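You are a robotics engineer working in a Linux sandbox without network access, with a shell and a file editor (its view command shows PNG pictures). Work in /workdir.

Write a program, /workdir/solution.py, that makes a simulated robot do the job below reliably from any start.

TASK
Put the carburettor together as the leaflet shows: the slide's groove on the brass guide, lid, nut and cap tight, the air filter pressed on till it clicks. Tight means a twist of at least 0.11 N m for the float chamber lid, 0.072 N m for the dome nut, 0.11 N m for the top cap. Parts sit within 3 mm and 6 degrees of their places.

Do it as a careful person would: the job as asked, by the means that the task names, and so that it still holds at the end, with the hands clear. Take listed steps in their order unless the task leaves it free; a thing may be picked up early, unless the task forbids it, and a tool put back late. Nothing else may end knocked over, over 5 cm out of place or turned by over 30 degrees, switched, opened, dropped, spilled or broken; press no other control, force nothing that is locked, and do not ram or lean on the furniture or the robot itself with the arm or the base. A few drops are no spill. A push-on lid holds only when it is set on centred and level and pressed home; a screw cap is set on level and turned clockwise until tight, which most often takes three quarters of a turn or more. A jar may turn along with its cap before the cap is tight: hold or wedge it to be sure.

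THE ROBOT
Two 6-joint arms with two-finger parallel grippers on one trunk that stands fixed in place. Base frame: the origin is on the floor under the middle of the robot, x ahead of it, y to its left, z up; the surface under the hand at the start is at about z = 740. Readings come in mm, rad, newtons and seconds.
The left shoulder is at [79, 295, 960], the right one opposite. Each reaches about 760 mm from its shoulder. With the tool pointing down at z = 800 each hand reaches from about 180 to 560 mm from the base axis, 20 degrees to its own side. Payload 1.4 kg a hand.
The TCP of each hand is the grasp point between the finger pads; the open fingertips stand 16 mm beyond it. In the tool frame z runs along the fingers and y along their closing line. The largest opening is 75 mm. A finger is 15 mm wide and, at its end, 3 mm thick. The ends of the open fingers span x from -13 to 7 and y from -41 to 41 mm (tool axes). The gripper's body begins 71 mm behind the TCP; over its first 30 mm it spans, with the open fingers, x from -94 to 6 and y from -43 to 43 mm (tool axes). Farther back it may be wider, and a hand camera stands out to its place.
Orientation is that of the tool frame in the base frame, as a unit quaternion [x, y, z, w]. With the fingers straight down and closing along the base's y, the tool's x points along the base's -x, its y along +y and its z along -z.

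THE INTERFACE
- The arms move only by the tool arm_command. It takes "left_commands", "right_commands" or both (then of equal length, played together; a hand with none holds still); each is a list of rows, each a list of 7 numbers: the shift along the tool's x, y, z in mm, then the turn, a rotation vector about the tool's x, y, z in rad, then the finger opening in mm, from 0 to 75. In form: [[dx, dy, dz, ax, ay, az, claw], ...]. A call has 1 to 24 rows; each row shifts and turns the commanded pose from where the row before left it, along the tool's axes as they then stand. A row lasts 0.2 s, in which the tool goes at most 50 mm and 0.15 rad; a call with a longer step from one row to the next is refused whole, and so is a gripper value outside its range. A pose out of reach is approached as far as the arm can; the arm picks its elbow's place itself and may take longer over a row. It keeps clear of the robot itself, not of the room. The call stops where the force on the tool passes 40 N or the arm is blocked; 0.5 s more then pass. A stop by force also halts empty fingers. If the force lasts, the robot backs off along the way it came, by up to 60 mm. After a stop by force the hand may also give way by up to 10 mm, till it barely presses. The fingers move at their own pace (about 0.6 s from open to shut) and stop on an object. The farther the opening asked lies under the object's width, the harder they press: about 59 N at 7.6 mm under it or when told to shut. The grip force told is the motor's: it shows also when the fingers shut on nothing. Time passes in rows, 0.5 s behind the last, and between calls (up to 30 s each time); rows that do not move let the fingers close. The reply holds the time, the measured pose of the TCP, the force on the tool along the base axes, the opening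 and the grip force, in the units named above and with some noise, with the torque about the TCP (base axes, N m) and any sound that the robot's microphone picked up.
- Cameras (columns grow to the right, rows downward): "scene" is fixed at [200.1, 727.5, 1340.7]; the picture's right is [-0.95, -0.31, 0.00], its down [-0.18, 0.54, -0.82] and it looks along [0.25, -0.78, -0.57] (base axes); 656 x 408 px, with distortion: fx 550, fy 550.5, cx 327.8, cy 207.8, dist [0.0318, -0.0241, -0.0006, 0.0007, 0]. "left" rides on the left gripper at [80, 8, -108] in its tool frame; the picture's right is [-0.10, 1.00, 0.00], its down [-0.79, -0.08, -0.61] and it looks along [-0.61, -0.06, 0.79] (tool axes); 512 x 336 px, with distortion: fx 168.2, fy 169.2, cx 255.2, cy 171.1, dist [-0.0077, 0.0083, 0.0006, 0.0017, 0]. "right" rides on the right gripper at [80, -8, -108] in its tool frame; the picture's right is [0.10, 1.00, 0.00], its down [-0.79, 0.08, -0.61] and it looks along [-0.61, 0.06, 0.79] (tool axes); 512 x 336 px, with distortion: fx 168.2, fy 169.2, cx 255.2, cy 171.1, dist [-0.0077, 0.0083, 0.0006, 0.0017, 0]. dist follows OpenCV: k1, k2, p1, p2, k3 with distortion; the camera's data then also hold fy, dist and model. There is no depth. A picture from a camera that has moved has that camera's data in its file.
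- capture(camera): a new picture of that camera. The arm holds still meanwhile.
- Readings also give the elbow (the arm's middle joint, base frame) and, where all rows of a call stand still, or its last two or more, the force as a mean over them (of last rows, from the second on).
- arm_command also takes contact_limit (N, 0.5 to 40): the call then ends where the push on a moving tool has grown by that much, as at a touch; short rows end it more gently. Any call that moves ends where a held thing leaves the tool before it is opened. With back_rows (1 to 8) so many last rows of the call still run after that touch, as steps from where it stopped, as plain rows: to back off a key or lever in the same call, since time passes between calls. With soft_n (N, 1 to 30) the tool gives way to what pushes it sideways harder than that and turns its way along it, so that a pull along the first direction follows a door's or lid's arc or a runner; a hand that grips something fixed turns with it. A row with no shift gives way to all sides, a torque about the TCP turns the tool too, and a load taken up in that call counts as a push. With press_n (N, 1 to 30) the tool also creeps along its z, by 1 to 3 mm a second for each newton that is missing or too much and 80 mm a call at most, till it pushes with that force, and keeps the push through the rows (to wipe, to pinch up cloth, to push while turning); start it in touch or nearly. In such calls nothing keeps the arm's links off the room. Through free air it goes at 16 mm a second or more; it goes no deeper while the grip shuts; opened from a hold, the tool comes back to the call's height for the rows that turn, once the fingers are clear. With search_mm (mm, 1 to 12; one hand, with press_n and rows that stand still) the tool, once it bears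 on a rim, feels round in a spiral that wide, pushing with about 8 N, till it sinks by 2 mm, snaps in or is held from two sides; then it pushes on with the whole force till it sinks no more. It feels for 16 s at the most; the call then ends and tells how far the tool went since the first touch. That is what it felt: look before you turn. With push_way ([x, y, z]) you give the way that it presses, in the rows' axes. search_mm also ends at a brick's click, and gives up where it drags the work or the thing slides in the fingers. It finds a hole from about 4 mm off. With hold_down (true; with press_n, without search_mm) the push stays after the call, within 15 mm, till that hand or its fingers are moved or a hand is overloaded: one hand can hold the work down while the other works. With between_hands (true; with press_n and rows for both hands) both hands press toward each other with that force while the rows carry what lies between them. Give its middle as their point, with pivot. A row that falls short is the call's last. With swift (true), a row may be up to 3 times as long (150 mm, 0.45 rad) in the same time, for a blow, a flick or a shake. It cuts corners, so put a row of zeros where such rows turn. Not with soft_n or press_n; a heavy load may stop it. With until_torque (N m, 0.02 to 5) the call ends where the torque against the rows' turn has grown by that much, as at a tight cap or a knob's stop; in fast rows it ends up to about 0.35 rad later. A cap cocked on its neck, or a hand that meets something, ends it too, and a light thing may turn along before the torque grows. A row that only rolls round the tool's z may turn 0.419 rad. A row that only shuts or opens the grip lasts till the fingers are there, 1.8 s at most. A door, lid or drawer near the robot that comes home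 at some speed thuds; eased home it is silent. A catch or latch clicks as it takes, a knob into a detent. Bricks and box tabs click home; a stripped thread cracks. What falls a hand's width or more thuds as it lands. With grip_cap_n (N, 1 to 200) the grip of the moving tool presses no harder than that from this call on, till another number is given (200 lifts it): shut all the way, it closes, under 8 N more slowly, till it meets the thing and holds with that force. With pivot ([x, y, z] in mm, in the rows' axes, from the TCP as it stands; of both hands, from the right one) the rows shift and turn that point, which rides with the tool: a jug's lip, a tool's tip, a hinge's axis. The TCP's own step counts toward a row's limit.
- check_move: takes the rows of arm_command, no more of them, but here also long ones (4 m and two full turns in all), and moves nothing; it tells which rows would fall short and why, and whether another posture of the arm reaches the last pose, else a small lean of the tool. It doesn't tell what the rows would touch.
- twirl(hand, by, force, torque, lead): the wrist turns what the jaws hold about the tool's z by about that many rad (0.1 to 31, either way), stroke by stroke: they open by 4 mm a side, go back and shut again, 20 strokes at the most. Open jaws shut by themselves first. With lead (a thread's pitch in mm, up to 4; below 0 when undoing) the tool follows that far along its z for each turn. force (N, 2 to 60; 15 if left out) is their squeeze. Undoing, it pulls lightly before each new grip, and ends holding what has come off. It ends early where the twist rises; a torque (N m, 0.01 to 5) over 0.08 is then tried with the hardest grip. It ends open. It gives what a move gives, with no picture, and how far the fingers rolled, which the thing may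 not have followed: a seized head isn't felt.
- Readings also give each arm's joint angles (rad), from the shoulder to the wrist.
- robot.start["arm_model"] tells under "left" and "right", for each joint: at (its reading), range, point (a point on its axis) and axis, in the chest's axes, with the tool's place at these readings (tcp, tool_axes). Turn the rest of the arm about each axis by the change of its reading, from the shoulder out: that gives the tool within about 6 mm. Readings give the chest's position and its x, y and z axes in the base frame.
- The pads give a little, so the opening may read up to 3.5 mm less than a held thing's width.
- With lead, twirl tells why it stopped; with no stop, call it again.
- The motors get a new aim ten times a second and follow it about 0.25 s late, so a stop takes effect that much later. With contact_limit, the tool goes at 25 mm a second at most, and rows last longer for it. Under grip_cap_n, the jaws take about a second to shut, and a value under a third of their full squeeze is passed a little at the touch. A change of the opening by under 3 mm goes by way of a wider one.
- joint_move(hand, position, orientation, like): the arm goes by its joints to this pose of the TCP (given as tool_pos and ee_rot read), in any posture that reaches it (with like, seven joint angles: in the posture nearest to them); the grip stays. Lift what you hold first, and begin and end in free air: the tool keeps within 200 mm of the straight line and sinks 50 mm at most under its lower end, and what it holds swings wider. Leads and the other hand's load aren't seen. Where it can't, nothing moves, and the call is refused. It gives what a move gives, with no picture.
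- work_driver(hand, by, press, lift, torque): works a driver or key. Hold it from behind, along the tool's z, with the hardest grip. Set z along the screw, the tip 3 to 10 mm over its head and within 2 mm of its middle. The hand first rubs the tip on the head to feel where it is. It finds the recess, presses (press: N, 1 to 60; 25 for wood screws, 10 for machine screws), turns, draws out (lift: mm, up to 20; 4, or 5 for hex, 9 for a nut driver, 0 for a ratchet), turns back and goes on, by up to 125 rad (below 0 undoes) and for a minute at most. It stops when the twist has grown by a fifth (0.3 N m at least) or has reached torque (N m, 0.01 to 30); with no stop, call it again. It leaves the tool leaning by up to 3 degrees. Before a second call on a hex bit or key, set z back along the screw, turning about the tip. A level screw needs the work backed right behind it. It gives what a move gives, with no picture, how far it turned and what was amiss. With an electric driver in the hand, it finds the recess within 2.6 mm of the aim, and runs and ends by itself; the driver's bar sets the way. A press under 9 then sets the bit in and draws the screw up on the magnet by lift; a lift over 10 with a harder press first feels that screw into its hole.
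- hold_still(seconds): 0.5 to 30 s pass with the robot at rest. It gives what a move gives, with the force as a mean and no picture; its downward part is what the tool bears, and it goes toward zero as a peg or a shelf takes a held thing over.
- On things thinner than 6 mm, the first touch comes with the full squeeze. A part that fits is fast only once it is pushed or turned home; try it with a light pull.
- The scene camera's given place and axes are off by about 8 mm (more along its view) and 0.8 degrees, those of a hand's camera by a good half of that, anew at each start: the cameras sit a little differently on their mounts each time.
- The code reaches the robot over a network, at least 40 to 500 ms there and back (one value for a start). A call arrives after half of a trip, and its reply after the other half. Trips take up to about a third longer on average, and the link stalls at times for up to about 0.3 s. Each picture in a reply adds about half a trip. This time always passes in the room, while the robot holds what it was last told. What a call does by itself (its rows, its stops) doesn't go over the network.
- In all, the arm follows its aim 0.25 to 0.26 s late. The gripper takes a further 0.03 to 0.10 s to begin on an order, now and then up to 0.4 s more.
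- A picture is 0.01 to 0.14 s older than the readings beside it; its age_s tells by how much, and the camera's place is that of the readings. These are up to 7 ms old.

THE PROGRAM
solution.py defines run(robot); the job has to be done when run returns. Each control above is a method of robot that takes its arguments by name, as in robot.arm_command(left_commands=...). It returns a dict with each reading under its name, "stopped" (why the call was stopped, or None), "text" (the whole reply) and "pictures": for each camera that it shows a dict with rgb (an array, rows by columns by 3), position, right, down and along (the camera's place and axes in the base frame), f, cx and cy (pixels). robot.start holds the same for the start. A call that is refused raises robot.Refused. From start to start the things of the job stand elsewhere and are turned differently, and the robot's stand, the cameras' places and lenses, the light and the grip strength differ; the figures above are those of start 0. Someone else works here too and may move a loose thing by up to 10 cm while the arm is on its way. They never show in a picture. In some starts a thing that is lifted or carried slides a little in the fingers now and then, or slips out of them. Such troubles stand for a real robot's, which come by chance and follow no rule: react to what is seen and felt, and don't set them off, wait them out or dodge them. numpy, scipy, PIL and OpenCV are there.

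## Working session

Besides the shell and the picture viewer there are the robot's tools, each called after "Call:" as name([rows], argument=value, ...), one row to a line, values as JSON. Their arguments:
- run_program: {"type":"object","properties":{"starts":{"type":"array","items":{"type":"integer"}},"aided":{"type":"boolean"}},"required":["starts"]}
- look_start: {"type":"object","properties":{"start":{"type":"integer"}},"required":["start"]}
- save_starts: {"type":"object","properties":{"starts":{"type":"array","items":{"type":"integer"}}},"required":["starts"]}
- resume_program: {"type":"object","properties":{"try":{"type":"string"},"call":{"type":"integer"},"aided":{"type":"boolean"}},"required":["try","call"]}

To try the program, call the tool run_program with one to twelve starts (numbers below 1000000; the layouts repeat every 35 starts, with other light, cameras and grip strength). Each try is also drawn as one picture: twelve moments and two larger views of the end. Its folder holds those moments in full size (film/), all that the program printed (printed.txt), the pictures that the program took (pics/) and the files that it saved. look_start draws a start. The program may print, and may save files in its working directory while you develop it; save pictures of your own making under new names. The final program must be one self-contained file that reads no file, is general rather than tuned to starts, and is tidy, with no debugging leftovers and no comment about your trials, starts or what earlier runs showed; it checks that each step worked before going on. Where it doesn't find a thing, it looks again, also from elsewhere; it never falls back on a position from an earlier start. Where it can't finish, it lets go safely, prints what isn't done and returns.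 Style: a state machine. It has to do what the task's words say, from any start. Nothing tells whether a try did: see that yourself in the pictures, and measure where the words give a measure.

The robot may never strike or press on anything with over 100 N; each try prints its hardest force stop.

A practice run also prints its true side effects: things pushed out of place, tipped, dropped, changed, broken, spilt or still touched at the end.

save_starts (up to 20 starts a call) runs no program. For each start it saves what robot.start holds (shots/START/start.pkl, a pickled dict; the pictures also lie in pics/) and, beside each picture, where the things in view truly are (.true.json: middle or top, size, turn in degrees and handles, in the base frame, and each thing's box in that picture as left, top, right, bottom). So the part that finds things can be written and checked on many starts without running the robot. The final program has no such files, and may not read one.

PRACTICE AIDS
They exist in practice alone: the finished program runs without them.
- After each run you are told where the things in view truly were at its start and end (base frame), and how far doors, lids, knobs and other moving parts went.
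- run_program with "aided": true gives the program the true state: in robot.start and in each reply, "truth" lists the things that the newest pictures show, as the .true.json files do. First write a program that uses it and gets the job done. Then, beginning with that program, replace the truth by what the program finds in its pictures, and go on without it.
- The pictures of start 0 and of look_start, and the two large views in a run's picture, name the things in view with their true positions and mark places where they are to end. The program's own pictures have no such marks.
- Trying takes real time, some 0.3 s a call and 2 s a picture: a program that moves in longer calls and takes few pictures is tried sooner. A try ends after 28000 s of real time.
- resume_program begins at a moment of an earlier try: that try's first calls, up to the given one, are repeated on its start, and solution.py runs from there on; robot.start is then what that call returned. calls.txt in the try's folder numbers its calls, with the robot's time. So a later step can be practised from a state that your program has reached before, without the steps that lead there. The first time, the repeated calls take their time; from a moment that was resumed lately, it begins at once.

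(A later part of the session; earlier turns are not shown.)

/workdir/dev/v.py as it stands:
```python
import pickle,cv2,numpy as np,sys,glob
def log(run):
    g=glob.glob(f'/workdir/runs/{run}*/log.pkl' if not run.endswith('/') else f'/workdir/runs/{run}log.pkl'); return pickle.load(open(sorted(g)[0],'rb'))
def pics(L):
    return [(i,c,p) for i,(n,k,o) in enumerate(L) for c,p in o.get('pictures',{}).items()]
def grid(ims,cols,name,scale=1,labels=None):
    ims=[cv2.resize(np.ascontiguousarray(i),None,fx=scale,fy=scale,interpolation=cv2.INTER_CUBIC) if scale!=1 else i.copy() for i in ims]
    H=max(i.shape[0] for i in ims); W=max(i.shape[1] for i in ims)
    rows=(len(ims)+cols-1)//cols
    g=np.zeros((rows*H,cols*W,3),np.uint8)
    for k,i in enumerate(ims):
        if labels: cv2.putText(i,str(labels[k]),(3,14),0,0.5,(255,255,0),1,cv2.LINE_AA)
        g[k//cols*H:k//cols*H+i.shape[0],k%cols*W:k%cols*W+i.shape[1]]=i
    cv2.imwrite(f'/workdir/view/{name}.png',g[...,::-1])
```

```bash
cd /workdir/dev; cat src/60_plan.py; cat t19.py; cat off.py; cat devlog.py; cat ../mk.sh
```

```text
# ---------------------------------------------------------------- planning

PAD = np.array([0, 0, 10.0])                 # where the pads bear, in the tool frame
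YAWS = np.arange(24) * 15 * DEG
LEANS = np.array([0, 20, 35, 50]) * DEG      # leaning reaches farther; the filter is held at the last
LEAN_COSTS = np.array([0, 0.4, 0.9, 1.6])
SPARE = 24.0                                 # how much wider than a part the fingers come down
STROKE_SPARE = 14.0                          # how much wider they go back between two strokes
OWN_SIDE = 215.0                             # how far a hand may cross the middle: the other arm is parked there
PUSH_GAP = 20.0                              # between the filter's seat and the place from which it is aimed

# The body's footprint as discs (x, y, radius), and the hand that holds it by the engine end of its tube.
FOOTPRINT = np.array([(0, 0, 25), (CHAMBER, 0, 22), (0, 22, 18), (0, -22, 18)])
BRACE = Pose([0, 23.7, 28], tool_axes(-90 * DEG, 40 * DEG)) @ Pose(-PAD)
BRACE_OPENING, BRACE_RUN = 42.0, 55.0


def grasps(height, lean):
    """Poses of the tool for each of YAWS, in the frame of a part that is gripped at a height."""
    R = tool_axes(YAWS, lean)
    return Pose(UP * max(height, 2 + 6 * np.cos(lean) + 7 * np.sin(lean)) - R @ PAD, R)


def push_grasp():
    return grasps(FILTER.grip, LEANS[-1])[18]


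@dataclass
class Station:
    """A pose of a tool, and the height over it from which the arm may swing away."""
    arm: Arm
    pose: Pose
    hover: float


@dataclass
class Errand:
    """A part, where it is gripped, and the place on the mat that it goes to (None: onto the body)."""
    part: Part
    grasp: Station
    spot: Pose = None


class Planner:
    """Chooses arms, grasps and spots for the bench as it stands. Costs are tables by arm, lean and yaw."""

    def __init__(self, bench, part):
        self.bench, self.part = bench, part
        self.relief = bench.relief(but=part)
        self.width, self.grip = bench.handle(part)
        self.grasps = [grasps(self.grip, lean) for lean in LEANS]

    def space(self, but):
        """How far each cell of the mat lies from its edge and from the things on it."""
        things = [(self.bench.shape(part), place) for part, place in self.bench.places.items() if part not in but]
        return Plan.inside((Relief(self.bench.ground, things).widened[Relief.TIGHT] < TABLE + 1) & self.bench.mat)

    def rate(self, arm, tools, opening, carried=None, least_hover=None):
        """The cost of each pose of the tool and the hover that it needs; carried is the load's skin there."""
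        costs, hovers = arm.effort(tools), np.zeros(len(tools.p))
        live = np.flatnonzero(np.isfinite(costs))
        points = tools[live](hand_skin(opening))
        tight, fair, wide = (self.relief.gap(points, margin) < 0 for margin in Relief.MARGINS)
        astray = (points[..., 0].min(1) < NEAREST) | ((points[..., 1] * np.sign(arm.base[1])).min(1) < -OWN_SIDE)
        costs[live] += np.where(tight | astray, np.inf, 0.8 * fair + 0.3 * wide)
        if least_hover is not None:
            hovers[live] = np.maximum(self.relief.hover(points), max(least_hover, self.relief.hover(carried)))
            costs = costs + arm.effort(tools.raised(hovers)) / 2
        return costs, hovers

    def standings(self, arm, place, holds):
        """Rates holding the part at a place on the bench."""
        skin = place(self.bench.shape(self.part).skin)
        return self.rate(arm, place @ holds, min(self.width + SPARE, 75), skin, 45)

    def spans(self, arm, body, holds):
        """The cost of starting a clockwise stroke at each yaw, and the stroke's greatest length."""
        costs = self.rate(arm, body @ self.part.seat @ holds, self.width + STROKE_SPARE)[0]
        stretch = np.cumsum([np.roll(costs, back) for back in range(9)], 0)
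        steps = np.maximum(np.isfinite(stretch).sum(0) - 1, 0)
        mean = stretch[steps, np.arange(len(costs))] / (steps + 1)
        return np.where(steps >= 3, mean + 0.15 * (8 - steps), np.inf), steps * YAWS[1]

    def fittings(self, arm, body, holds):
        """Rates holding the part as deep in the body as the hand takes it."""
        part = self.part
        foot = body @ part.at_height(part.mouth - part.depth)
        costs, hovers = self.rate(arm, foot @ holds, self.width + STROKE_SPARE, foot(part.shape.skin), part.depth + 25)
        return costs + (self.spans(arm, body, holds)[0] if part.thread else 0), hovers

    def table(self, rating, *arguments):
        """Costs and hovers of a rating for both arms and all grasps."""
        rated = np.array([[rating(arm, *arguments, holds) for holds in self.grasps] for arm in self.bench.arms])
        return rated[:, :, 0] + LEAN_COSTS[:, None], rated[:, :, 1]

    def fit_costs(self, body):
        if self.part is FILTER:
            costs = np.full((2, len(LEANS), len(YAWS)), np.inf)
            costs[:, -1] = [[self.push_cost(arm, body)] for arm in self.bench.arms]
            return costs
        costs = self.table(self.fittings, body)[0]
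        costs[:, 1 if self.part.thread else 2:] = np.inf
        if self.part is UNION:
            costs[:, :, np.arange(len(YAWS)) % 12 > 0] = np.inf
        return costs

    # -- where the body has to stand

    def push_efforts(self, arm, bodies):
        pushing, bracing = FILTER.seat @ push_grasp(), BRACE
        waiting = FILTER.seat @ push_grasp().raised(PUSH_GAP)
        return (arm.effort(bodies @ pushing) + arm.effort(bodies @ waiting.raised(40)) + self.bench.other(arm).effort(
            bodies @ bracing) + self.bench.other(arm).effort(bodies @ bracing @ Pose([0, 0, -BRACE_RUN])))

    def push_cost(self, arm, body):
        """The cost of pushing the filter on with one arm while the other holds the body."""
        other, effort = self.bench.other(arm), self.push_efforts(arm, body)
        if np.isinf(effort):
            return np.inf
        pushing, bracing = body @ FILTER.seat @ push_grasp(), body @ BRACE
        gap = gap_between(arm, arm.postures(pushing), other, other.postures(bracing))
        points = np.vstack([pushing(hand_skin(75)), bracing(hand_skin(BRACE_OPENING))])
        clear = Relief(self.bench.ground, []).gap(points, Relief.WIDE) > 0 and points[:, 0].min() > NEAREST + 20
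        return effort + 0.02 * max(60 - gap, 0) if clear and gap > 20 else np.inf

    def work_efforts(self, step, bodies):
        """How awkward this step and the next ones are with the body at each of the places."""
        if step is FILTER:
            return np.min([self.push_efforts(arm, bodies) for arm in self.bench.arms], 0)
        efforts = []
        for arm in self.bench.arms:
            outward = np.arctan2(*(bodies.p - arm.base).T[1::-1])
            tools = [Pose(bodies([[x, 0, 150]])[:, 0], tool_axes(outward)) for x in (0, CHAMBER)]
            if LID not in self.bench.fitted:
                tools += [bodies @ LID.seat @ grasps(LID.grip + 40, 0)[yaw] for yaw in (9, 15)]
            efforts.append(sum(arm.effort(tool) for tool in tools))
        return np.min(efforts, 0) + 0.2 * np.minimum(np.max(efforts, 0), 5)

    def room_for(self, step, bodies, space):
        """How far the body stays from other things, also when it turns along at the end of the next thread."""
        screwed = [part for part in STEPS[STEPS.index(step):] if part.thread][:1]
        discs = [FOOTPRINT * [1, 1, 0]]
        for part in screwed:
            discs += [part.seat.p + (discs[0] - part.seat.p) @ about_z(angle * DEG) for angle in (25, 50)]
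        return (space[Plan.cells(bodies(np.vstack(discs)))] - np.tile(FOOTPRINT[:, 2], len(discs))).min(-1)

    def workable(self):
        """Whether the part can be fitted with the body where it stands."""
        body, costs = self.bench.places[BODY], self.fit_costs(self.bench.places[BODY])
        roomy = not self.part.thread or self.room_for(self.part, body, self.space([BODY, self.part])) > 0
        return roomy and (costs.min() < 4 if self.part is FILTER else costs[:, 0].min() < 3.5)

    # -- errands

    def picks(self):
        place = self.bench.places[self.part]
        costs, hovers = self.table(self.standings, place)
        own = Relief(self.bench.ground, [(self.bench.shape(self.part), place)])
        for lean, holds in enumerate(self.grasps):
            costs[:, lean, own.gap((place @ holds)(hand_skin(self.width + 20)), Relief.TIGHT) < 0] = np.inf
        if self.part is UNION:
            costs[:, :, np.arange(len(YAWS)) % 12 > 0] = np.inf
        return costs, hovers

    def chained(self, costs, then):
        """The cost of each grasp with what follows it; a round part may be turned at will in between."""
        return costs + (then if self.part.keyed else then.min(2, keepdims=True))

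    def errand(self, costs, hovers, spot=None):
        arm, lean, yaw = best = np.unravel_index(costs.argmin(), costs.shape)
        pose = self.bench.places[self.part] @ self.grasps[lean][yaw]
        return Errand(self.part, Station(self.bench.arms[arm], pose, hovers[best]), spot)

    def free_spots(self):
        """Places on the mat with room for the part, the handiest first."""
        spots = np.array([(x, y, TABLE) for x in range(240, 560, 20) for y in range(-200, 201, 20)], float)
        spots = spots[self.space([self.part])[Plan.cells(spots)] > self.bench.shape(self.part).radius + 14]
        return [Pose(spot) for spot in sorted(spots, key=lambda spot: np.hypot(spot[0] - 370, 0.7 * spot[1]))]

    def part_errand(self):
        """Takes the part to the body, or first to a spot from which that can be done."""
        (picks, hovers), fits = self.picks(), self.fit_costs(self.bench.places[BODY])
        direct = self.chained(picks, fits)
        options = [(direct.min() - 3, direct, None)] if np.isfinite(direct.min()) else []
        for spot in self.free_spots():
            if len(options) >= 10 or direct.min() < 4:
                break
            there, best = self.table(self.standings, spot)[0], (np.inf, None, None)
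            for steps, yaw in enumerate(YAWS if self.part.keyed else [0.0]):
                turned = np.roll(there, -steps, 2)
                first = self.chained(picks, turned)
                total = first.min() + self.chained(turned, fits).min()
                best = min(best, (total, first, spot @ Pose(R=about_z(yaw))), key=lambda option: option[0])
            options += [best] if np.isfinite(best[0]) else []
        if not options:
            raise Trouble(f"no arm can bring the {self.part.name} to the body")
        _, costs, spot = min(options, key=lambda option: option[0])
        return self.errand(costs, hovers, spot)

    def body_errand(self, step):
        """Takes the body to where a step can be done, or at least nearer to the middle."""
        picks, hovers = self.picks()
        picks[:, -1] = np.inf
        centres = np.array([(x, y, TABLE) for x in range(290, 500, 10) for y in range(-180, 181, 10)], float)
        bodies = turned_places(centres, YAWS)
        room = self.room_for(step, bodies, self.space([BODY]))
        bodies, room = bodies[room > 5], room[room > 5]
        carry = np.min([picks[i, lean, yaw] + arm.effort(bodies @ self.grasps[lean][yaw].raised(45))
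                        for i, arm in enumerate(self.bench.arms) for lean, yaw in np.argwhere(np.isfinite(picks[i]))]
                       + [np.full(len(room), np.inf)], 0)
        off_middle = np.hypot(bodies.p[:, 0] - 390, bodies.p[:, 1]) / 100
        ranks = np.minimum(self.work_efforts(step, bodies), 20 + 5 * off_middle) + carry / 3 + 2 / room
        for index in np.argsort(ranks)[:min(np.isfinite(ranks).sum(), 60)]:
            costs = self.chained(picks, self.table(self.standings, bodies[index])[0])
            if np.isfinite(costs.min()) and (step is not FILTER or ranks[index] > 20 or any(
                    self.push_cost(arm, bodies[index]) < 3.5 for arm in self.bench.arms)):
                return self.errand(costs, hovers, bodies[index])
        raise Trouble("there is no spot for the body")

    # -- with the part in a hand

    def delivery(self, load, spot=None, any_turn=False):
        """The station that puts a held part on a spot or into the body, or None."""
        holds = turned_by(load.hold.inverse(), YAWS, np.zeros(3))
        if spot is None:
            holds = turned_by(load.hold.inverse(), YAWS - self.turn_of(load), np.zeros(3))
            place = self.bench.places[BODY] @ self.part.at_height(self.part.mouth - self.part.depth)
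            costs, hovers = self.fittings(load.arm, self.bench.places[BODY], holds)
        else:
            place = spot
            costs, hovers = self.standings(load.arm, spot, holds)
        best = 0 if self.part.keyed and not any_turn else costs.argmin()
        return Station(load.arm, place @ holds[best], hovers[best]) if np.isfinite(costs[best]) else None

    def turn_of(self, load):
        """The turn of a round part's grasp, which is taken out so that its yaws count from the body's."""
        return 0.0 if self.part.keyed else heading(load.hold.R[1]) - np.pi / 2


# dry-run of the planner over the layouts
from off import *
import off
B=bench_for(0); G={s:pickle.load(open('ground%d.pkl'%s,'rb')) for s in SURV}
def layout(s):
    T=truth(s); B.set_fitted([])
    if s in G:
        B.mat,B.ground=G[s]; PL=true_places(s); B.places={p:PL[p.name] for p in BY_LOOKS}
        for p in (SLIDE,): B.places[p]=Pose(B.places[p].p,about_z(T[p.name]['yaw']*DEG))
        return
    B.places={p:tpose(p.name,T[p.name]) for p in BY_LOOKS}; c=np.array([P.p for P in B.places.values()]); m=(c.max(0)+c.min(0))/2
    X,Y=np.mgrid[:Plan.SHAPE[0],:Plan.SHAPE[1]]*2+Plan.CORNER[:,None,None]; B.mat=(abs(X-m[0])<170)&(abs(Y-m[1])<210)
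    B.ground=np.float32(TABLE+np.clip(1.9*(X-(T['leaflet']['centre'][0]-96 if 'leaflet' in T and T['leaflet']['name'][0]=='c' else m[0]+230)),0,270))
def tag(st): return '%s%d'%(st.arm.side[0].upper(),round((np.pi-st.pose.tilt)/DEG))
rng=np.random.default_rng(0)
for s in eval(sys.argv[1]):
    layout(s); out=''; t=time.time(); n=0
    try:
        for part in STEPS:
            for k in range(6):
                pl=Planner(B,part); e=pl.part_errand() if pl.workable() else Planner(B,BODY).body_errand(part); n+=1
                P=B.places.pop(e.part); L=Load(e.part,e.grasp.arm,e.grasp.pose.inverse()@P)
                if e.part is FILTER and e.spot is None: out+=' fil:'+tag(e.grasp); break
                st=Planner(B,e.part).delivery(L,e.spot); assert st,'no delivery '+e.part.name
                if e.spot is None:
                    out+=' %s:%s'%(part.name[:3],tag(st))
                    if part.thread:
                        pl=Planner(B,part); c,sp=pl.spans(L.arm,B.places[BODY],pl.grasps[0]); out+='/%d'%round(sp[c.argmin()]/DEG)
                        B.places[BODY]=B.places[BODY].turned_about(B.places[BODY](part.seat.p),-UP*rng.uniform(10,45)*DEG)
                    break
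                B.places[e.part]=Q=st.pose@L.hold; out+=' (%s %s'%(e.part.name[:3],tag(st))+(' %d,%d/%d)'%(*Q.p[:2],Q.yaw/DEG) if e.part is BODY else ')')
            else: raise Trouble('loop')
            B.set_fitted(B.fitted+[part])
    except (Trouble,AssertionError) as e: out+=' FAIL '+str(e)
    print(s,n,out,'%.0fs'%(time.time()-t),flush=True)
import sys,glob,pickle,json,time; sys.path.insert(0,'/workdir/dev')
from v import grid,log,pics
for f in sorted(glob.glob('/workdir/dev/src/*.py')): exec(compile(open(f).read(),f,'exec'))
np.set_printoptions(precision=2, suppress=True, linewidth=170)
SURV=[0,1,9,13,16,17,19,20,21,23,31,33]
def truth(s):
    T={}
    for f in glob.glob(f'/workdir/shots/{s%35}/pics/*.true.json'):
        for t in json.load(open(f))['things']: T[t['name'].split()[-1]]=t
    return T
class FakeRobot:
    def __init__(s,L): s.start=L[0][2]
def load_views(L,sides=('left','right')):
    link=Link(FakeRobot(L)); arms={s:Arm(link,s) for s in sides}; cast={s:grey_of_gripper(L[0][2]['pictures'][s]) for s in arms}; V=[]
    for i,(n,k,o) in enumerate(L):
        if 'left_tool_pos' in o: link.readings=o
        if 'aim' in o: arms[[x[:-9] for x in k if x.endswith('_commands')][0]].aim=o['aim']
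        if n=='capture' and k['camera'] in arms:
            a=arms[k['camera']]; v=View(o['pictures'][a.side],a); v.i=i; V.append(v)
    return list(arms.values()),V
def show(v): return np.clip(255*(v.rgb/255)**.75,0,255).astype(np.uint8)
def upright(v,X,half=30,px=8):
    X=np.array(X,float); a=X-v.pose.p; d=length(a); a/=d; r=unit(np.cross(a,UP)); dn=np.cross(a,r)
    u,w=np.meshgrid(np.arange(-half*px,half*px)/px,np.arange(-half*px,half*px)/px)
    uv=v.project(X+u[...,None]*r+w[...,None]*dn).astype(np.float32)
    im=cv2.remap(show(v),uv,None,cv2.INTER_CUBIC)
    def pr(P):
        Y=np.array(P)-v.pose.p; return np.stack([Y@r,Y@dn],-1)/(Y@a)[...,None]*d*px+half*px
    return im,pr
def draw(im,pts,col=(0,255,255),r=12):
    for p in np.reshape(pts,(-1,2)):
        if np.isfinite(p).all() and np.abs(p).max()<1e4: cv2.circle(im,tuple(int(v) for v in np.round(p*16)),r,col,-1,cv2.LINE_AA,4)
def tpose(n,t): return standing(*t['centre'][:2],t['yaw']*DEG)@Pose({'body':[21,-4,0],'union':[7,0,0]}.get(n,[0,0,0]))
def near(V,X,n):
    ok=[v for v in V if v.shows(np.array([X],float))[0]]
    return sorted(ok,key=lambda v:length(v.pose.p-X))[:n]
def overlay(v,things,X,half=30,px=6):
    im,pr=upright(v,X,half,px)
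    for shape,pose in things: draw(im,pr(pose(seen_edges(v,shape,pose)[0])))
    return im
def survey(s):
    arms,V=load_views(log('007_start%d/'%s)); A,poses=pickle.load(open('/workdir/dev/cal%d.pkl'%s,'rb'))
    for a,(e,m) in zip(arms,A): a.errors=e; a.seen_mount=Pose(*m)
    V=[v for v in V if v.i in poses]
    for v in V: v.pose=Pose(*poses[v.i])
    return arms,V
def true_places(s): return {n:Pose(*p) for n,p in pickle.load(open('/workdir/dev/places%d.pkl'%s,'rb')).items()}
def note(*a): pass
DEBUG=None
def bench_for(s,arms=None,V=None):
    if arms is None: arms,V=survey(s)
    B=Bench.__new__(Bench); B.link=arms[0].link; B.arms=arms; B.map=None; B.load=None; B.set_fitted([])
    B.mat,B.ground=map_ground(V); PL=true_places(s); B.places={p:PL[p.name] for p in BY_LOOKS}; return B
import pickle, time as _time, traceback, os, glob, json, sys
np.set_printoptions(precision=2, suppress=True, linewidth=170)
START=int(os.getcwd().split('start')[-1].split('_')[0])
class Logged:
    def __init__(s,robot,n0=0): s._r=robot; s.start=robot.start; s.Refused=robot.Refused; s.log=[('start',{},robot.start)]; s.t0=_time.time(); s.n0=n0
    def __getattr__(s,n):
        if n.startswith('__'): raise AttributeError(n)
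        def f(**k):
            o=getattr(s._r,n)(**k); s.log.append((n,k,o))
            x={a:b for a,b in o.items() if not a.startswith(('left_','right_','chest','left joints','right joints')) and a not in('text','time','pictures','truth','taken') and b}
            for l in o.get('text','').split('\n'):
                if l and l.split(':')[0] not in o and n!='capture' and not l.startswith('truth'): x[l[:150]]=1
            if x: print('  [%d] %s'%(s.n,n),x)
            return o
        return f
    @property
    def n(s): return s.n0+len(s.log)-1
    def save(s):
        pickle.dump(s.log,open('log.pkl','wb')); print('calls',s.n,'pics',sum(n=='capture' for n,_,_ in s.log),'real %.0f s'%(_time.time()-s.t0),'cpu %.0f'%_time.process_time())
class _P(pickle.Pickler):
    def persistent_id(s,o):
        if isinstance(o,Logged): return 'robot'
        if isinstance(o,type) and globals().get(o.__name__) is o and o.__module__==__name__: return 'c:'+o.__name__
class _U(pickle.Unpickler):
    def persistent_load(s,i): return s.robot if i=='robot' else globals()[i[2:]]
def checkpoint(B,name):
    r=B.link.robot; _P(open(f'ck_{name}.pkl','wb')).dump((r.n,B)); print('CHECKPOINT',name,'call',r.n)
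def restore(robot,path):
    u=_U(open(path,'rb')); u.robot=robot; robot.n0,B=u.load(); return B
def truth0():
    T={}
    for f in glob.glob(f'/workdir/shots/{START%35}/pics/*.true.json'):
        for t in json.load(open(f))['things']: T[t['name'].split()[-1]]=t
    return T
def tpose(n,t): return standing(*t['centre'][:2],t['yaw']*DEG)@Pose({'body':[21,-4,0],'union':[7,0,0]}.get(n,[0,0,0]))
def near(V,X,n): return sorted([v for v in V if v.shows(np.array([X],float))[0]],key=lambda v:length(v.pose.p-X))[:n]
def upright(v,X,half=30,px=8):
    X=np.array(X,float); a=X-v.pose.p; d=length(a); a/=d; r=unit(np.cross(a,UP)); dn=np.cross(a,r)
    u,w=np.meshgrid(np.arange(-half*px,half*px)/px,np.arange(-half*px,half*px)/px)
    uv=v.project(X+u[...,None]*r+w[...,None]*dn).astype(np.float32)
    im=cv2.remap(np.clip(255*(v.rgb/255)**.75,0,255).astype(np.uint8),uv,None,cv2.INTER_CUBIC)
    return im,lambda P:np.stack([(P-v.pose.p)@r,(P-v.pose.p)@dn],-1)/((P-v.pose.p)@a)[...,None]*d*px+half*px
_snaps=[0]
def snap(v,X,things=(),label='',half=50):
    im,pr=upright(v,X,half,200/half)
    for k,(shape,pose) in enumerate(things):
        for p in pr(pose(seen_edges(v,shape,pose)[0])):
            if np.abs(p).max()<1e4: cv2.circle(im,tuple(int(c) for c in np.round(p*16)),10,[(0,255,255),(255,255,0),(255,0,255)][k%3],-1,cv2.LINE_AA,4)
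    cv2.putText(im,f'{_snaps[0]} {label}',(3,14),0,.5,(255,255,0),1,cv2.LINE_AA); cv2.imwrite('snap%03d.jpg'%_snaps[0],im[:400,:400,::-1]); _snaps[0]+=1
def from_truth(B):
    T=truth0(); off=np.zeros(3)
    for n in('filter','body','lid','float','cap','union','nut','slide','spring'):
        if n not in T: continue
        P=tpose(n,T[n]); W=near(B.views,P.p+[0,0,15],6)
        Q,sc=best_shift(W,SHAPES[n],P.shifted(off),level_shifts(22 if n=='filter' else 5,1.1)); Q,sh=refine(W,SHAPES[n],Q,LEVEL_TURNED if n in('body','union') else LEVEL)
        if n=='filter': off=Q.p-P.p
        B.places[n]=Q; print(n,Q.p,Q.p-P.p,'%.2f %.2f'%(sc,sh))
def run(robot):
    robot=Logged(robot)
    try: main(robot)
    except Exception: traceback.print_exc(file=sys.stdout)
    finally: robot.save()
#!/bin/bash
cd /workdir; cat dev/src/*.py dev/devlog.py dev/$1.py > solution.py; python -m py_compile solution.py && rm -rf __pycache__
```

```bash
cd /workdir/dev; cat src/20_view.py src/30_shape.py
```

```text
# ---------------------------------------------------------------- pictures

def given_pose(picture):
    axes = np.array([picture["right"], picture["down"], picture["along"]]).T
    return Pose(picture["position"], Rotation.from_matrix(axes).as_matrix())


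def grey_of_gripper(picture):
    """The camera's colour cast, read off the grey gripper that is always in its picture."""
    colour = picture["rgb"][285:330, 225:285].reshape(-1, 3).mean(0) + 2
    return (colour / colour.mean()).astype(np.float32)


class View:
    """A picture without lens distortion and colour cast, with the place of its camera."""

    def __init__(self, picture, arm):
        self.arm, self.q, self.opening = arm, arm.q, arm.opening
        self.pose = arm.pose @ arm.mount
        self.K = np.array([[picture["f"], 0, picture["cx"]], [0, picture["fy"], picture["cy"]], [0, 0, 1]])
        self.size = picture["rgb"].shape[1::-1]
        maps = cv2.initUndistortRectifyMap(self.K, np.array(picture["dist"], float), None, self.K,
                                           self.size, cv2.CV_32FC1)
        rgb = cv2.remap(picture["rgb"].astype(np.float32), *maps, cv2.INTER_CUBIC)
        inside = cv2.remap(np.ones(maps[0].shape, np.uint8), *maps, cv2.INTER_NEAREST)
        self.valid = cv2.erode(inside, np.ones((5, 5), np.uint8), borderValue=0)
        self.rgb = (np.maximum(rgb, 0) + 2) / arm.cast
        self.light = np.log(self.rgb @ np.float32([0.4, 0.45, 0.15]))
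        smooth = np.log(blur(self.rgb, 0.8))
        self.red, self.yellow = smooth[..., 0] - smooth[..., 1], smooth[..., 1] - smooth[..., 2]
        bench = (self.red > 0.13) & (self.red < 0.42) & (self.yellow > 0.08) & (self.yellow < 0.42)
        bench = cv2.morphologyEx(bench.astype(np.uint8), cv2.MORPH_OPEN, np.ones((3, 3), np.uint8))
        self.bench = cv2.morphologyEx(bench, cv2.MORPH_CLOSE, np.ones((3, 3), np.uint8)) & self.valid
        tones = blur(self.rgb @ np.float32([[0.35, 2, 0], [0.45, -2, 1.6], [0.2, 0, -1.6]]), 0.6)
        level = blur(tones[..., 0], 3)[..., None] + 15
        self.slopes = [cv2.Scharr(tones, -1, *way) / 32 / level for way in ((1, 0), (0, 1))]
        self.past_hand = None

    @property
    def tool(self):
        return self.pose @ self.arm.mount.inverse()

    def shows(self, points):
        """Which points lie inside the picture and not behind the hand."""
        pixels = self.project(points)
        inside = ((pixels > 3) & (pixels < np.array(self.size) - 4)).all(1)
        ahead = (points - self.pose.p) @ self.pose.R[:, 2] > 20
        return inside & ahead & ~Hand(self.tool, self.opening).hides(points, self.pose.p)

    def free_of(self, things):
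        """A mask of the pixels in which neither the hand nor one of the things shows."""
        if self.past_hand is None:
            rows, columns = np.mgrid[2:self.size[1]:4, 2:self.size[0]:4]
            far = self.pose(300 * self.rays(np.c_[columns.ravel(), rows.ravel()]))
            hidden = Hand(self.tool, self.opening).hides(far, self.pose.p, 2.5).reshape(rows.shape)
            self.past_hand = cv2.resize(np.uint8(~hidden), self.size) & self.valid
        free = self.past_hand.copy()
        for shape, place in things:
            for solid in shape.solids:
                points = place(solid.skin[::3])
                if ((points - self.pose.p) @ self.pose.R[:, 2]).min() > 15:
                    hull = cv2.convexHull(self.project(points).round().astype(np.int32))
                    cv2.fillConvexPoly(free, hull, 0)
                    cv2.polylines(free, [hull], True, 0, 2)
        return free.astype(np.float32)

    def likeness(self, colour, pixels):
        red, yellow, red_spread, yellow_spread = colour
        return np.exp(-((self.sample(self.red, pixels) - red) / red_spread) ** 2
                      - ((self.sample(self.yellow, pixels) - yellow) / yellow_spread) ** 2)

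    def project(self, points, camera=None):
        camera = camera or self.pose
        local = (points - camera.p) @ camera.R
        return (local / np.maximum(local[..., 2:], 1.0)) @ self.K[:2].T

    def rays(self, pixels):
        """Unit rays through the pixels, in the camera's own axes."""
        return unit(np.c_[pixels, np.ones(len(pixels))] @ np.linalg.inv(self.K).T)

    def sample(self, image, pixels):
        pixels = np.asarray(pixels, np.float32)
        flat = pixels.reshape(-1, pixels.shape[-2], 2) if pixels.ndim > 2 else pixels[None]
        values = cv2.remap(image, flat, None, cv2.INTER_LINEAR)
        return values.reshape(pixels.shape[:-1] + image.shape[2:])

    def from_above(self, image, corner, shape, height=TABLE, cell=1.0):
        """The image laid on a level plane; rows run along x and columns along y from corner."""
        plane = np.array([[0, cell, corner[0]], [cell, 0, corner[1]], [0, 0, height]])
        plane[:, 2] -= self.pose.p
        to_camera = self.pose.R.T @ plane
        flat = cv2.warpPerspective(image, self.K @ to_camera, shape[::-1],
                                   flags=cv2.INTER_LINEAR | cv2.WARP_INVERSE_MAP)
        a, b, c = to_camera[2]
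        depth = (a * np.arange(shape[1]) + b * np.arange(shape[0])[:, None] + c).astype(np.float32)
        flat[depth < 10] = 0
        return flat, np.maximum(depth, 10)


class BenchMap:
    """The grain of mat and bench top at 1 mm a cell; it tells where a camera truly is."""

    CORNER, SHAPE, PATCH = np.array([100, -400]), (700, 800), 15

    def __init__(self):
        self.clear()

    def clear(self):
        self.total = np.zeros(self.SHAPE, np.float32)
        self.weight = np.zeros(self.SHAPE, np.float32)

    def grain(self, view):
        mask = cv2.erode(view.bench, np.ones((5, 5), np.uint8)).astype(np.float32)
        both, depth = view.from_above(np.dstack([view.light, mask]), self.CORNER, self.SHAPE)
        coarse = np.sqrt(depth ** 3 / (view.pose.p[2] - TABLE)) / view.K[0, 0]
        mask = ((both[..., 1] > 0.99) & (coarse < 2.4)).astype(np.float32)
        light = both[..., 0] * mask
        detail = blur(light, 1) / (blur(mask, 1) + 1e-4) - blur(light, 4) / (blur(mask, 4) + 1e-4)
        return np.tanh(detail / 0.03) * mask, (mask / np.maximum(coarse, 0.8) ** 3).astype(np.float32)

    def add(self, view):
        grain, weight = self.grain(view)
        self.total += grain * weight
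        self.weight += weight

    def match(self, view, reach):
        """Map cells that the view shows, and the camera's rays to them."""
        grain, weight = self.grain(view)
        known, half = self.total / (self.weight + 1e-6), self.PATCH
        shared = cv2.blur(((weight > 0) & (self.weight > 0)).astype(np.float32), (2 * half + 1,) * 2)
        cells, found = [], []
        for i, j in 48 + 16 * np.argwhere(shared[48:-48:16, 48:-48:16] > 0.6):
            wide = half + reach
            fit = cv2.matchTemplate(grain[i - wide:i + wide + 1, j - wide:j + wide + 1],
                                    known[i - half:i + half + 1, j - half:j + half + 1], cv2.TM_CCORR_NORMED)
            a, b = np.unravel_index(fit.argmax(), fit.shape)
            if fit[a, b] < 0.4 or not (0 < a < 2 * reach and 0 < b < 2 * reach):
                continue
            n = fit[a - 1:a + 2, b - 1:b + 2].astype(float)
            mixed = (n[0, 2] + n[2, 0] - n[0, 0] - n[2, 2]) / 4
            bend = np.array([[2 * n[1, 1] - n[0, 1] - n[2, 1], mixed], [mixed, 2 * n[1, 1] - n[1, 0] - n[1, 2]]])
            if np.linalg.eigvalsh(bend)[0] > 0.02:
                fine = np.linalg.solve(bend, [(n[2, 1] - n[0, 1]) / 2, (n[1, 2] - n[1, 0]) / 2])
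                cells.append([i, j])
                found.append(fine + [i + a - reach, j + b - reach])
        cells, found = (np.c_[np.reshape(c, (-1, 2)) + self.CORNER, np.full(len(c), TABLE)] for c in (cells, found))
        return cells, unit((found - view.pose.p) @ view.pose.R)

    def locate(self, view, reaches):
        """Moves the view to where it fits the map; returns how many patches agree."""
        expected, agree = view.pose, 0
        doubt = reaches[0] / 3
        for reach in reaches:
            cells, rays = self.match(view, reach)
            if len(cells) < 8:
                break
            for scale in np.geomspace(reach / 2, 0.4, 10):
                miss, slope = ray_misses(view.pose.p, rays @ view.pose.R.T, cells)
                size = np.linalg.norm(miss, axis=1)
                weight = 1 / (1 + (size / scale) ** 2) / max(scale, 0.6)
                A = (slope * weight[:, None, None]).reshape(-1, 6)
                pull = A.T @ (miss * weight[:, None]).ravel() + expected.step_to(view.pose) / doubt ** 2
                view.pose = view.pose.stepped(-np.linalg.solve(A.T @ A + np.eye(6) / doubt ** 2, pull))
            agree = int((size < 0.3 + reaches[0] / 25).sum())
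            agree *= agree > 0.3 * len(size)
        if agree < 12:
            view.pose = expected
            return 0
        return agree


def ray_misses(origins, rays, points):
    """By how much rays miss their points, and how that changes with a step of the camera."""
    to_point = points - origins
    distance = np.linalg.norm(to_point, axis=1)
    across = unit(np.cross(rays, [0.0, 1.0, 0.3]))
    basis = np.stack([across, np.cross(rays, across)], 1) * (LEVER / distance)[:, None, None]
    miss = np.einsum("nij,nj->ni", basis, to_point)
    basis = basis - miss[:, :, None] * (to_point / distance[:, None] ** 2)[:, None, :]
    return miss, -np.concatenate([basis, np.cross(to_point[:, None, :], basis) / LEVER], 2)


# How far the joints' zeros and the camera's mount may be off, and how far a pose strays from the model.
ERROR_SPREAD = np.array([1.5, 1.5, 2, 8, 4, 8, 0.3, 0.3, 0.3, 0.7, 0.7, 0.7, 9, 2.5, 3])
ERRORS, POSE_SPREAD = len(ERROR_SPREAD), 0.5


def model_miss(view):
    """How far a view lies from its arm's model, and how that changes with the arm's errors."""
    arm = view.arm
    camera = arm.model_camera(view.q)
    tool, J = arm.jacobian(view.q + arm.offsets, camera.p - arm.errors[12:])
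    return camera.step_to(view.pose), -np.hstack([J / LEVER, np.kron(np.eye(2), tool.R), np.eye(6, 3)])


def adjust_bundle(views, arms, bench):
    """Fits the views' poses, the map's patches and the arms' errors to each other."""
    matches = [bench.match(view, 5) for view in views]
    owner = np.concatenate([np.full(len(cells), i) for i, (cells, _) in enumerate(matches)])
    spots, spot = np.unique(np.vstack([cells for cells, _ in matches]), axis=0, return_inverse=True)
    rays = np.vstack([rays for _, rays in matches])
    first_arm, first_spot = 6 * len(views), 6 * len(views) + ERRORS * len(arms)
    size = first_spot + 2 * len(spots)
    columns = np.c_[6 * owner[:, None] + np.arange(6), first_spot + 2 * spot.reshape(-1, 1) + np.arange(2)]
    index = (np.repeat(np.arange(2 * len(owner)), 8), np.repeat(columns, 2, 0).ravel())
    for scale in (2.0, 1.0, 0.6, 0.4, 0.3, 0.3):
        origins, axes = np.array([v.pose.p for v in views]), np.array([v.pose.R for v in views])
        miss, slope = ray_misses(origins[owner], np.einsum("nij,nj->ni", axes[owner], rays), spots[spot.ravel()])
        weight = 1 / np.sqrt(1 + (miss ** 2).sum(1) / scale ** 2) / 0.4
        slope = np.concatenate([slope, -slope[:, :, :2]], 2) * weight[:, None, None]
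        blocks = [sparse.coo_matrix((slope.ravel(), index), (2 * len(owner), size))]
        misses = [(miss * weight[:, None]).ravel()]
        for i, view in enumerate(views):
            block, at = np.zeros((6, size)), first_arm + ERRORS * arms.index(view.arm)
            off, block[:, at:at + ERRORS] = model_miss(view)
            block[:, 6 * i:6 * i + 6] = np.eye(6)
            blocks.append(sparse.coo_matrix(block / POSE_SPREAD))
            misses.append(off / POSE_SPREAD)
        for k, arm in enumerate(arms):
            blocks.append(sparse.diags(1 / ERROR_SPREAD, first_arm + ERRORS * k, (ERRORS, size)))
            misses.append(arm.errors / ERROR_SPREAD)
        A = sparse.vstack(blocks).tocsr()
        step = -spsolve((A.T @ A + 1e-5 * sparse.eye(size)).tocsc(), A.T @ np.concatenate(misses))
        for i, view in enumerate(views):
            view.pose = view.pose.stepped(step[6 * i:6 * i + 6])
        for k, arm in enumerate(arms):
            arm.errors = arm.errors + step[first_arm + ERRORS * k:first_arm + ERRORS * (k + 1)]
        spots[:, :2] += step[first_spot:].reshape(-1, 2)
    bench.clear()
    for view in views:
        bench.add(view)


def calibrate(views, arms, bench):
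    """Builds the map from the views and learns both arms' errors; returns the views that fit."""
    bench.clear()
    for view in views:
        view.pose = view.arm.model_camera(view.q)
    waiting = sorted(views, key=lambda view: -(bench.grain(view)[1] > 0).sum())
    placed = [waiting.pop(0)]
    bench.add(placed[0])
    for _ in range(3):
        for view in list(waiting):
            kin = [other for other in placed if other.arm is view.arm] or placed
            other = min(kin, key=lambda other: length(other.pose.step_to(view.pose)))
            view.pose = view.arm.model_camera(view.q)
            if other.arm is view.arm:
                view.pose = other.pose @ other.arm.model_camera(other.q).inverse() @ view.pose
            if bench.locate(view, (32, 16, 8)):
                waiting.remove(view)
                placed.append(view)
                bench.add(view)
                if len(placed) in (3, 7):
                    adjust_bundle(placed, arms, bench)
        adjust_bundle(placed, arms, bench)
    return placed


# ---------------------------------------------------------------- fitting outlines

class Solid:
    """A turned shape: its outline of (radius, height) from the foot up, and the circles that show."""

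    def __init__(self, outline, rims=(), at=None):
        self.radii, self.heights = np.array(outline, float).T
        self.heights = self.heights + 1e-6 * np.arange(len(outline))
        self.rims, self.at = rims, at or Pose()
        rings = []
        for ends in zip(outline, outline[1:]):
            for radius, height in np.linspace(*ends, int(length(np.subtract(*ends)) / 4) + 2):
                rings.append(circle(radius, height, int(1.6 * radius) + 3))
        self.skin = self.at(np.vstack(rings))

    def moved(self, pose):
        return Solid(np.c_[self.radii, self.heights], self.rims, pose @ self.at)

    def holds(self, points, margin=0.3):
        local = (points - self.at.p) @ self.at.R
        height = local[..., 2]
        return ((height > self.heights[0] + margin) & (height < self.heights[-1] - margin)
                & (np.hypot(local[..., 0], local[..., 1]) < np.interp(height, self.heights, self.radii) - margin))

    def edges(self, eye):
        """Points and tangents of the rims and of the outline as seen from eye."""
        eye = self.at.inverse()(eye)
        points, tangents = [np.zeros((0, 3))], [np.zeros((0, 3))]
        for radius, height in self.rims:
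            points.append(circle(radius, height, int(12 + 2.6 * radius)))
            tangents.append(unit(np.cross(UP, points[-1])))
        for i in range(len(self.radii) - 1):
            out, up = np.diff(self.radii[i:i + 2])[0], np.diff(self.heights[i:i + 2])[0]
            if up < 0.5:
                continue
            count = int(np.ceil(np.hypot(out, up) / 1.5))
            share = (np.arange(count) + 0.5) / count
            radius, height = self.radii[i] + out * share, self.heights[i] + up * share
            cosine = (radius + out / up * (eye[2] - height)) / max(np.hypot(*eye[:2]), 1e-6)
            radius, height, cosine = (values[np.abs(cosine) < 1] for values in (radius, height, cosine))
            for side in (-1, 1):
                angle = heading(eye) + side * np.arccos(cosine)
                points.append(np.c_[radius * np.cos(angle), radius * np.sin(angle), height])
                tangents.append(unit(np.c_[out * np.cos(angle), out * np.sin(angle), np.full(len(angle), up)]))
        return self.at(np.vstack(points)), np.vstack(tangents) @ self.at.R.T


class Shape:
    """Solids that move together."""

    STEPS = np.array([0.7, 1.5, 2.5, 4, 6, 8, 11, 14, 18, 23, 29, 36, 44, 54, 66, 80])

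    def __init__(self, solids):
        self.solids = solids
        self.skin = np.vstack([solid.skin for solid in solids])
        self.radius = float(np.hypot(*self.skin[:, :2].T).max())
        self.height = float(self.skin[:, 2].max())

    def hides(self, points, eye):
        probes = points[:, None] + unit(eye - points)[:, None] * self.STEPS[:, None]
        return np.any([solid.holds(probes).any(1) for solid in self.solids], 0)

    def edges(self, eye):
        points, tangents = (np.vstack(values) for values in zip(*[solid.edges(eye) for solid in self.solids]))
        seen = ~self.hides(points, eye)
        return points[seen], tangents[seen]


def seen_edges(view, shape, pose, screens=()):
    """A shape's visible edge points, their pixels and their normals in a view."""
    points, tangents = shape.edges(pose.inverse()(view.pose.p))
    world = pose(points)
    pixels = view.project(world)
    along = unit(view.project(world + 0.2 * tangents @ pose.R.T) - pixels)
    seen = view.shows(world)
    for screen, place in screens:
        if length((place.p - pose.p)[:2]) < screen.radius + shape.radius + 80:
            seen &= ~screen.hides(place.inverse()(world), place.inverse()(view.pose.p))
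    return points[seen], pixels[seen], np.c_[-along[seen, 1], along[seen, 0]]


def edge_strength(view, pixels, normals):
    """How sharply the colour changes across the normals, and along them."""
    slopes = view.sample(view.slopes[0], pixels), view.sample(view.slopes[1], pixels)
    x, y = normals[..., :1], normals[..., 1:]
    return (np.linalg.norm(slopes[0] * x + slopes[1] * y, axis=-1),
            np.linalg.norm(slopes[1] * x - slopes[0] * y, axis=-1))


def edge_score(view, pixels, normals):
    across, along = edge_strength(view, pixels, normals)
    return np.tanh(across / 0.1) - np.tanh(along / 0.1)


def best_of(views, shape, pose, others, screens=()):
    """Of poses near the given one, that which puts the shape best on the views' edges."""
    total = np.zeros(len(others.p))
    for view in views:
        points, _, normals = seen_edges(view, shape, pose, screens)
        if len(points) > 10:
            total += edge_score(view, view.project(others(points)), normals).sum(1)
    return others[total.argmax()] if total.any() else pose


def shifted_by(pose, shifts):
    return Pose(pose.p + shifts, np.tile(pose.R, (len(shifts), 1, 1)))


def turned_by(pose, angles, centre=None):
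    """The pose turned by each angle about an upright axis through its own place, or through centre."""
    centre, R = pose.p if centre is None else centre, about_z(angles)
    return Pose(centre + R @ (pose.p - centre), R @ pose.R)


def level_shifts(reach, cell):
    ticks = np.arange(-reach, reach + cell / 2, cell)
    return np.array([[x, y, 0] for x in ticks for y in ticks if x * x + y * y <= 1.1 * reach * reach])


def edge_misses(view, pixels, normals, reach):
    """How far along its normal each point's nearest clear edge lies, and how much it counts."""
    ticks = np.arange(-reach - 0.5, reach + 0.51, 0.25)
    across, along = edge_strength(view, pixels[:, None] + normals[:, None] * ticks[:, None], normals[:, None])
    middle = across[:, 1:-1]
    peak = (middle >= across[:, :-2]) & (middle > across[:, 2:]) & (middle > 1.3 * along[:, 1:-1])
    worth = peak * np.tanh(middle / 0.12) * np.exp(-0.5 * (ticks[1:-1] / reach) ** 2)
    row, at = np.arange(len(pixels)), worth.argmax(1) + 1
    before, top, after = across[row, at - 1], across[row, at], across[row, at + 1]
    fine = np.clip((after - before) / (2 * (2 * top - before - after) + 1e-9), -0.5, 0.5)
    return ticks[at] + 0.25 * fine, (worth.max(1) > 0) * np.tanh(top / 0.1)


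LEVEL = (20, 20, 0, 0, 0, 0)              # a round thing that stands on a known height
LEVEL_TURNED = (20, 20, 0, 0, 0, 200)     # one whose turn shows as well


def refine(views, shape, pose, spread, expected=None, axes=np.eye(3), screens=(), reaches=(2.5, 1.5, 1.5, 1, 1)):
    """Moves a shape onto the edges in the views.

    spread tells how far it may stray from expected along and about axes (turns times LEVER).
    Returns the pose and the share of its edge points that lie on edges."""
    expected = expected or pose
    freedom = np.kron(np.eye(2), axes) * np.array(spread, float)
    share = 0.0
    for reach in reaches:
        rows, misses, worths = [], [], []
        for view in views:
            points, pixels, normals = seen_edges(view, shape, pose, screens)
            if len(points) > 5:
                miss, worth = edge_misses(view, pixels, normals, reach)
                world = pose(points)
                slope = np.stack([((view.project(world + 0.1 * way) - pixels) * normals).sum(1) / 0.1
                                  for way in np.eye(3)], 1)
                rows.append(np.c_[slope, np.cross(world - pose.p, slope) / LEVER] @ freedom)
                misses.append(miss)
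                worths.append(worth)
        if not rows:
            return pose, 0.0
        A, miss, worth = np.vstack(rows), np.concatenate(misses), np.concatenate(worths)
        strayed, step = np.linalg.pinv(freedom) @ expected.step_to(pose), np.zeros(6)
        for _ in range(3):
            left = miss - A @ step
            weight = (worth / (1 + (left / (0.35 * reach)) ** 2) / 0.6 ** 2)[:, None]
            step = np.linalg.solve(A.T @ (weight * A) + np.eye(6), (weight * A).T @ miss - strayed)
        pose = pose.stepped(freedom @ step)
        share = float((worth * (np.abs(left) < 0.6)).sum() / max(len(left), 40))
    return pose, share


# The edges of a finger that its camera sees against the bench, and how far a camera may be off its mount.
FINGER_EDGES = [((7, 2.5, 14), (7, 4.5, 3), 7), ((7.3, 2.6, -1), (6.7, 20.6, -44), 24),
                ((-12, -0.2, 5.8), (-50, 2.5, -35.7), 20)]
MOUNT_SPREAD = np.array([4, 4, 5, 1, 1, 1])


def finger_edges(view, mount):
    """Points on the fingers' edges in the tool frame, their pixels and their normals."""
    lines = [(np.linspace(*edge) + [0, view.opening / 2, 0]) * [1, side, 1]
             for edge in FINGER_EDGES for side in (-1, 1)]
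    along = np.vstack([unit(np.gradient(view.project(line, mount), axis=0)) for line in lines])
    points = np.vstack(lines)
    return points, view.project(points, mount), np.c_[-along[:, 1], along[:, 0]]


def fit_mount(views, given):
    """Where the camera truly sits on its hand, from the fingers in its pictures."""
    shifts = np.mgrid[-10:11, -9:10, -14:15].reshape(3, -1).T.astype(float)
    score = -0.02 * (shifts ** 2).sum(1)
    for view in views[:4]:
        points, _, normals = finger_edges(view, given)
        score += edge_score(view, view.project(points - shifts[:, None], given), normals).sum(1)
    mount = given.shifted(shifts[score.argmax()])
    for reach in (2, 2, 1.5, 1, 1):
        rows, misses = [np.diag(1 / MOUNT_SPREAD)], [-given.step_to(mount) / MOUNT_SPREAD]
        for view in views:
            points, pixels, normals = finger_edges(view, mount)
            miss, worth = edge_misses(view, pixels, normals, reach)
            weight = np.sqrt(worth / (1 + (miss / (0.3 * reach)) ** 2) / len(views)) / 0.5
            slope = [((view.project(points, mount.stepped(0.01 * way)) - pixels) * normals).sum(1) / 0.01
                     for way in np.eye(6)]
            rows.append((slope * weight).T)
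            misses.append(miss * weight)
        mount = mount.stepped(np.linalg.lstsq(np.vstack(rows), np.concatenate(misses), rcond=None)[0])
    return mount
```

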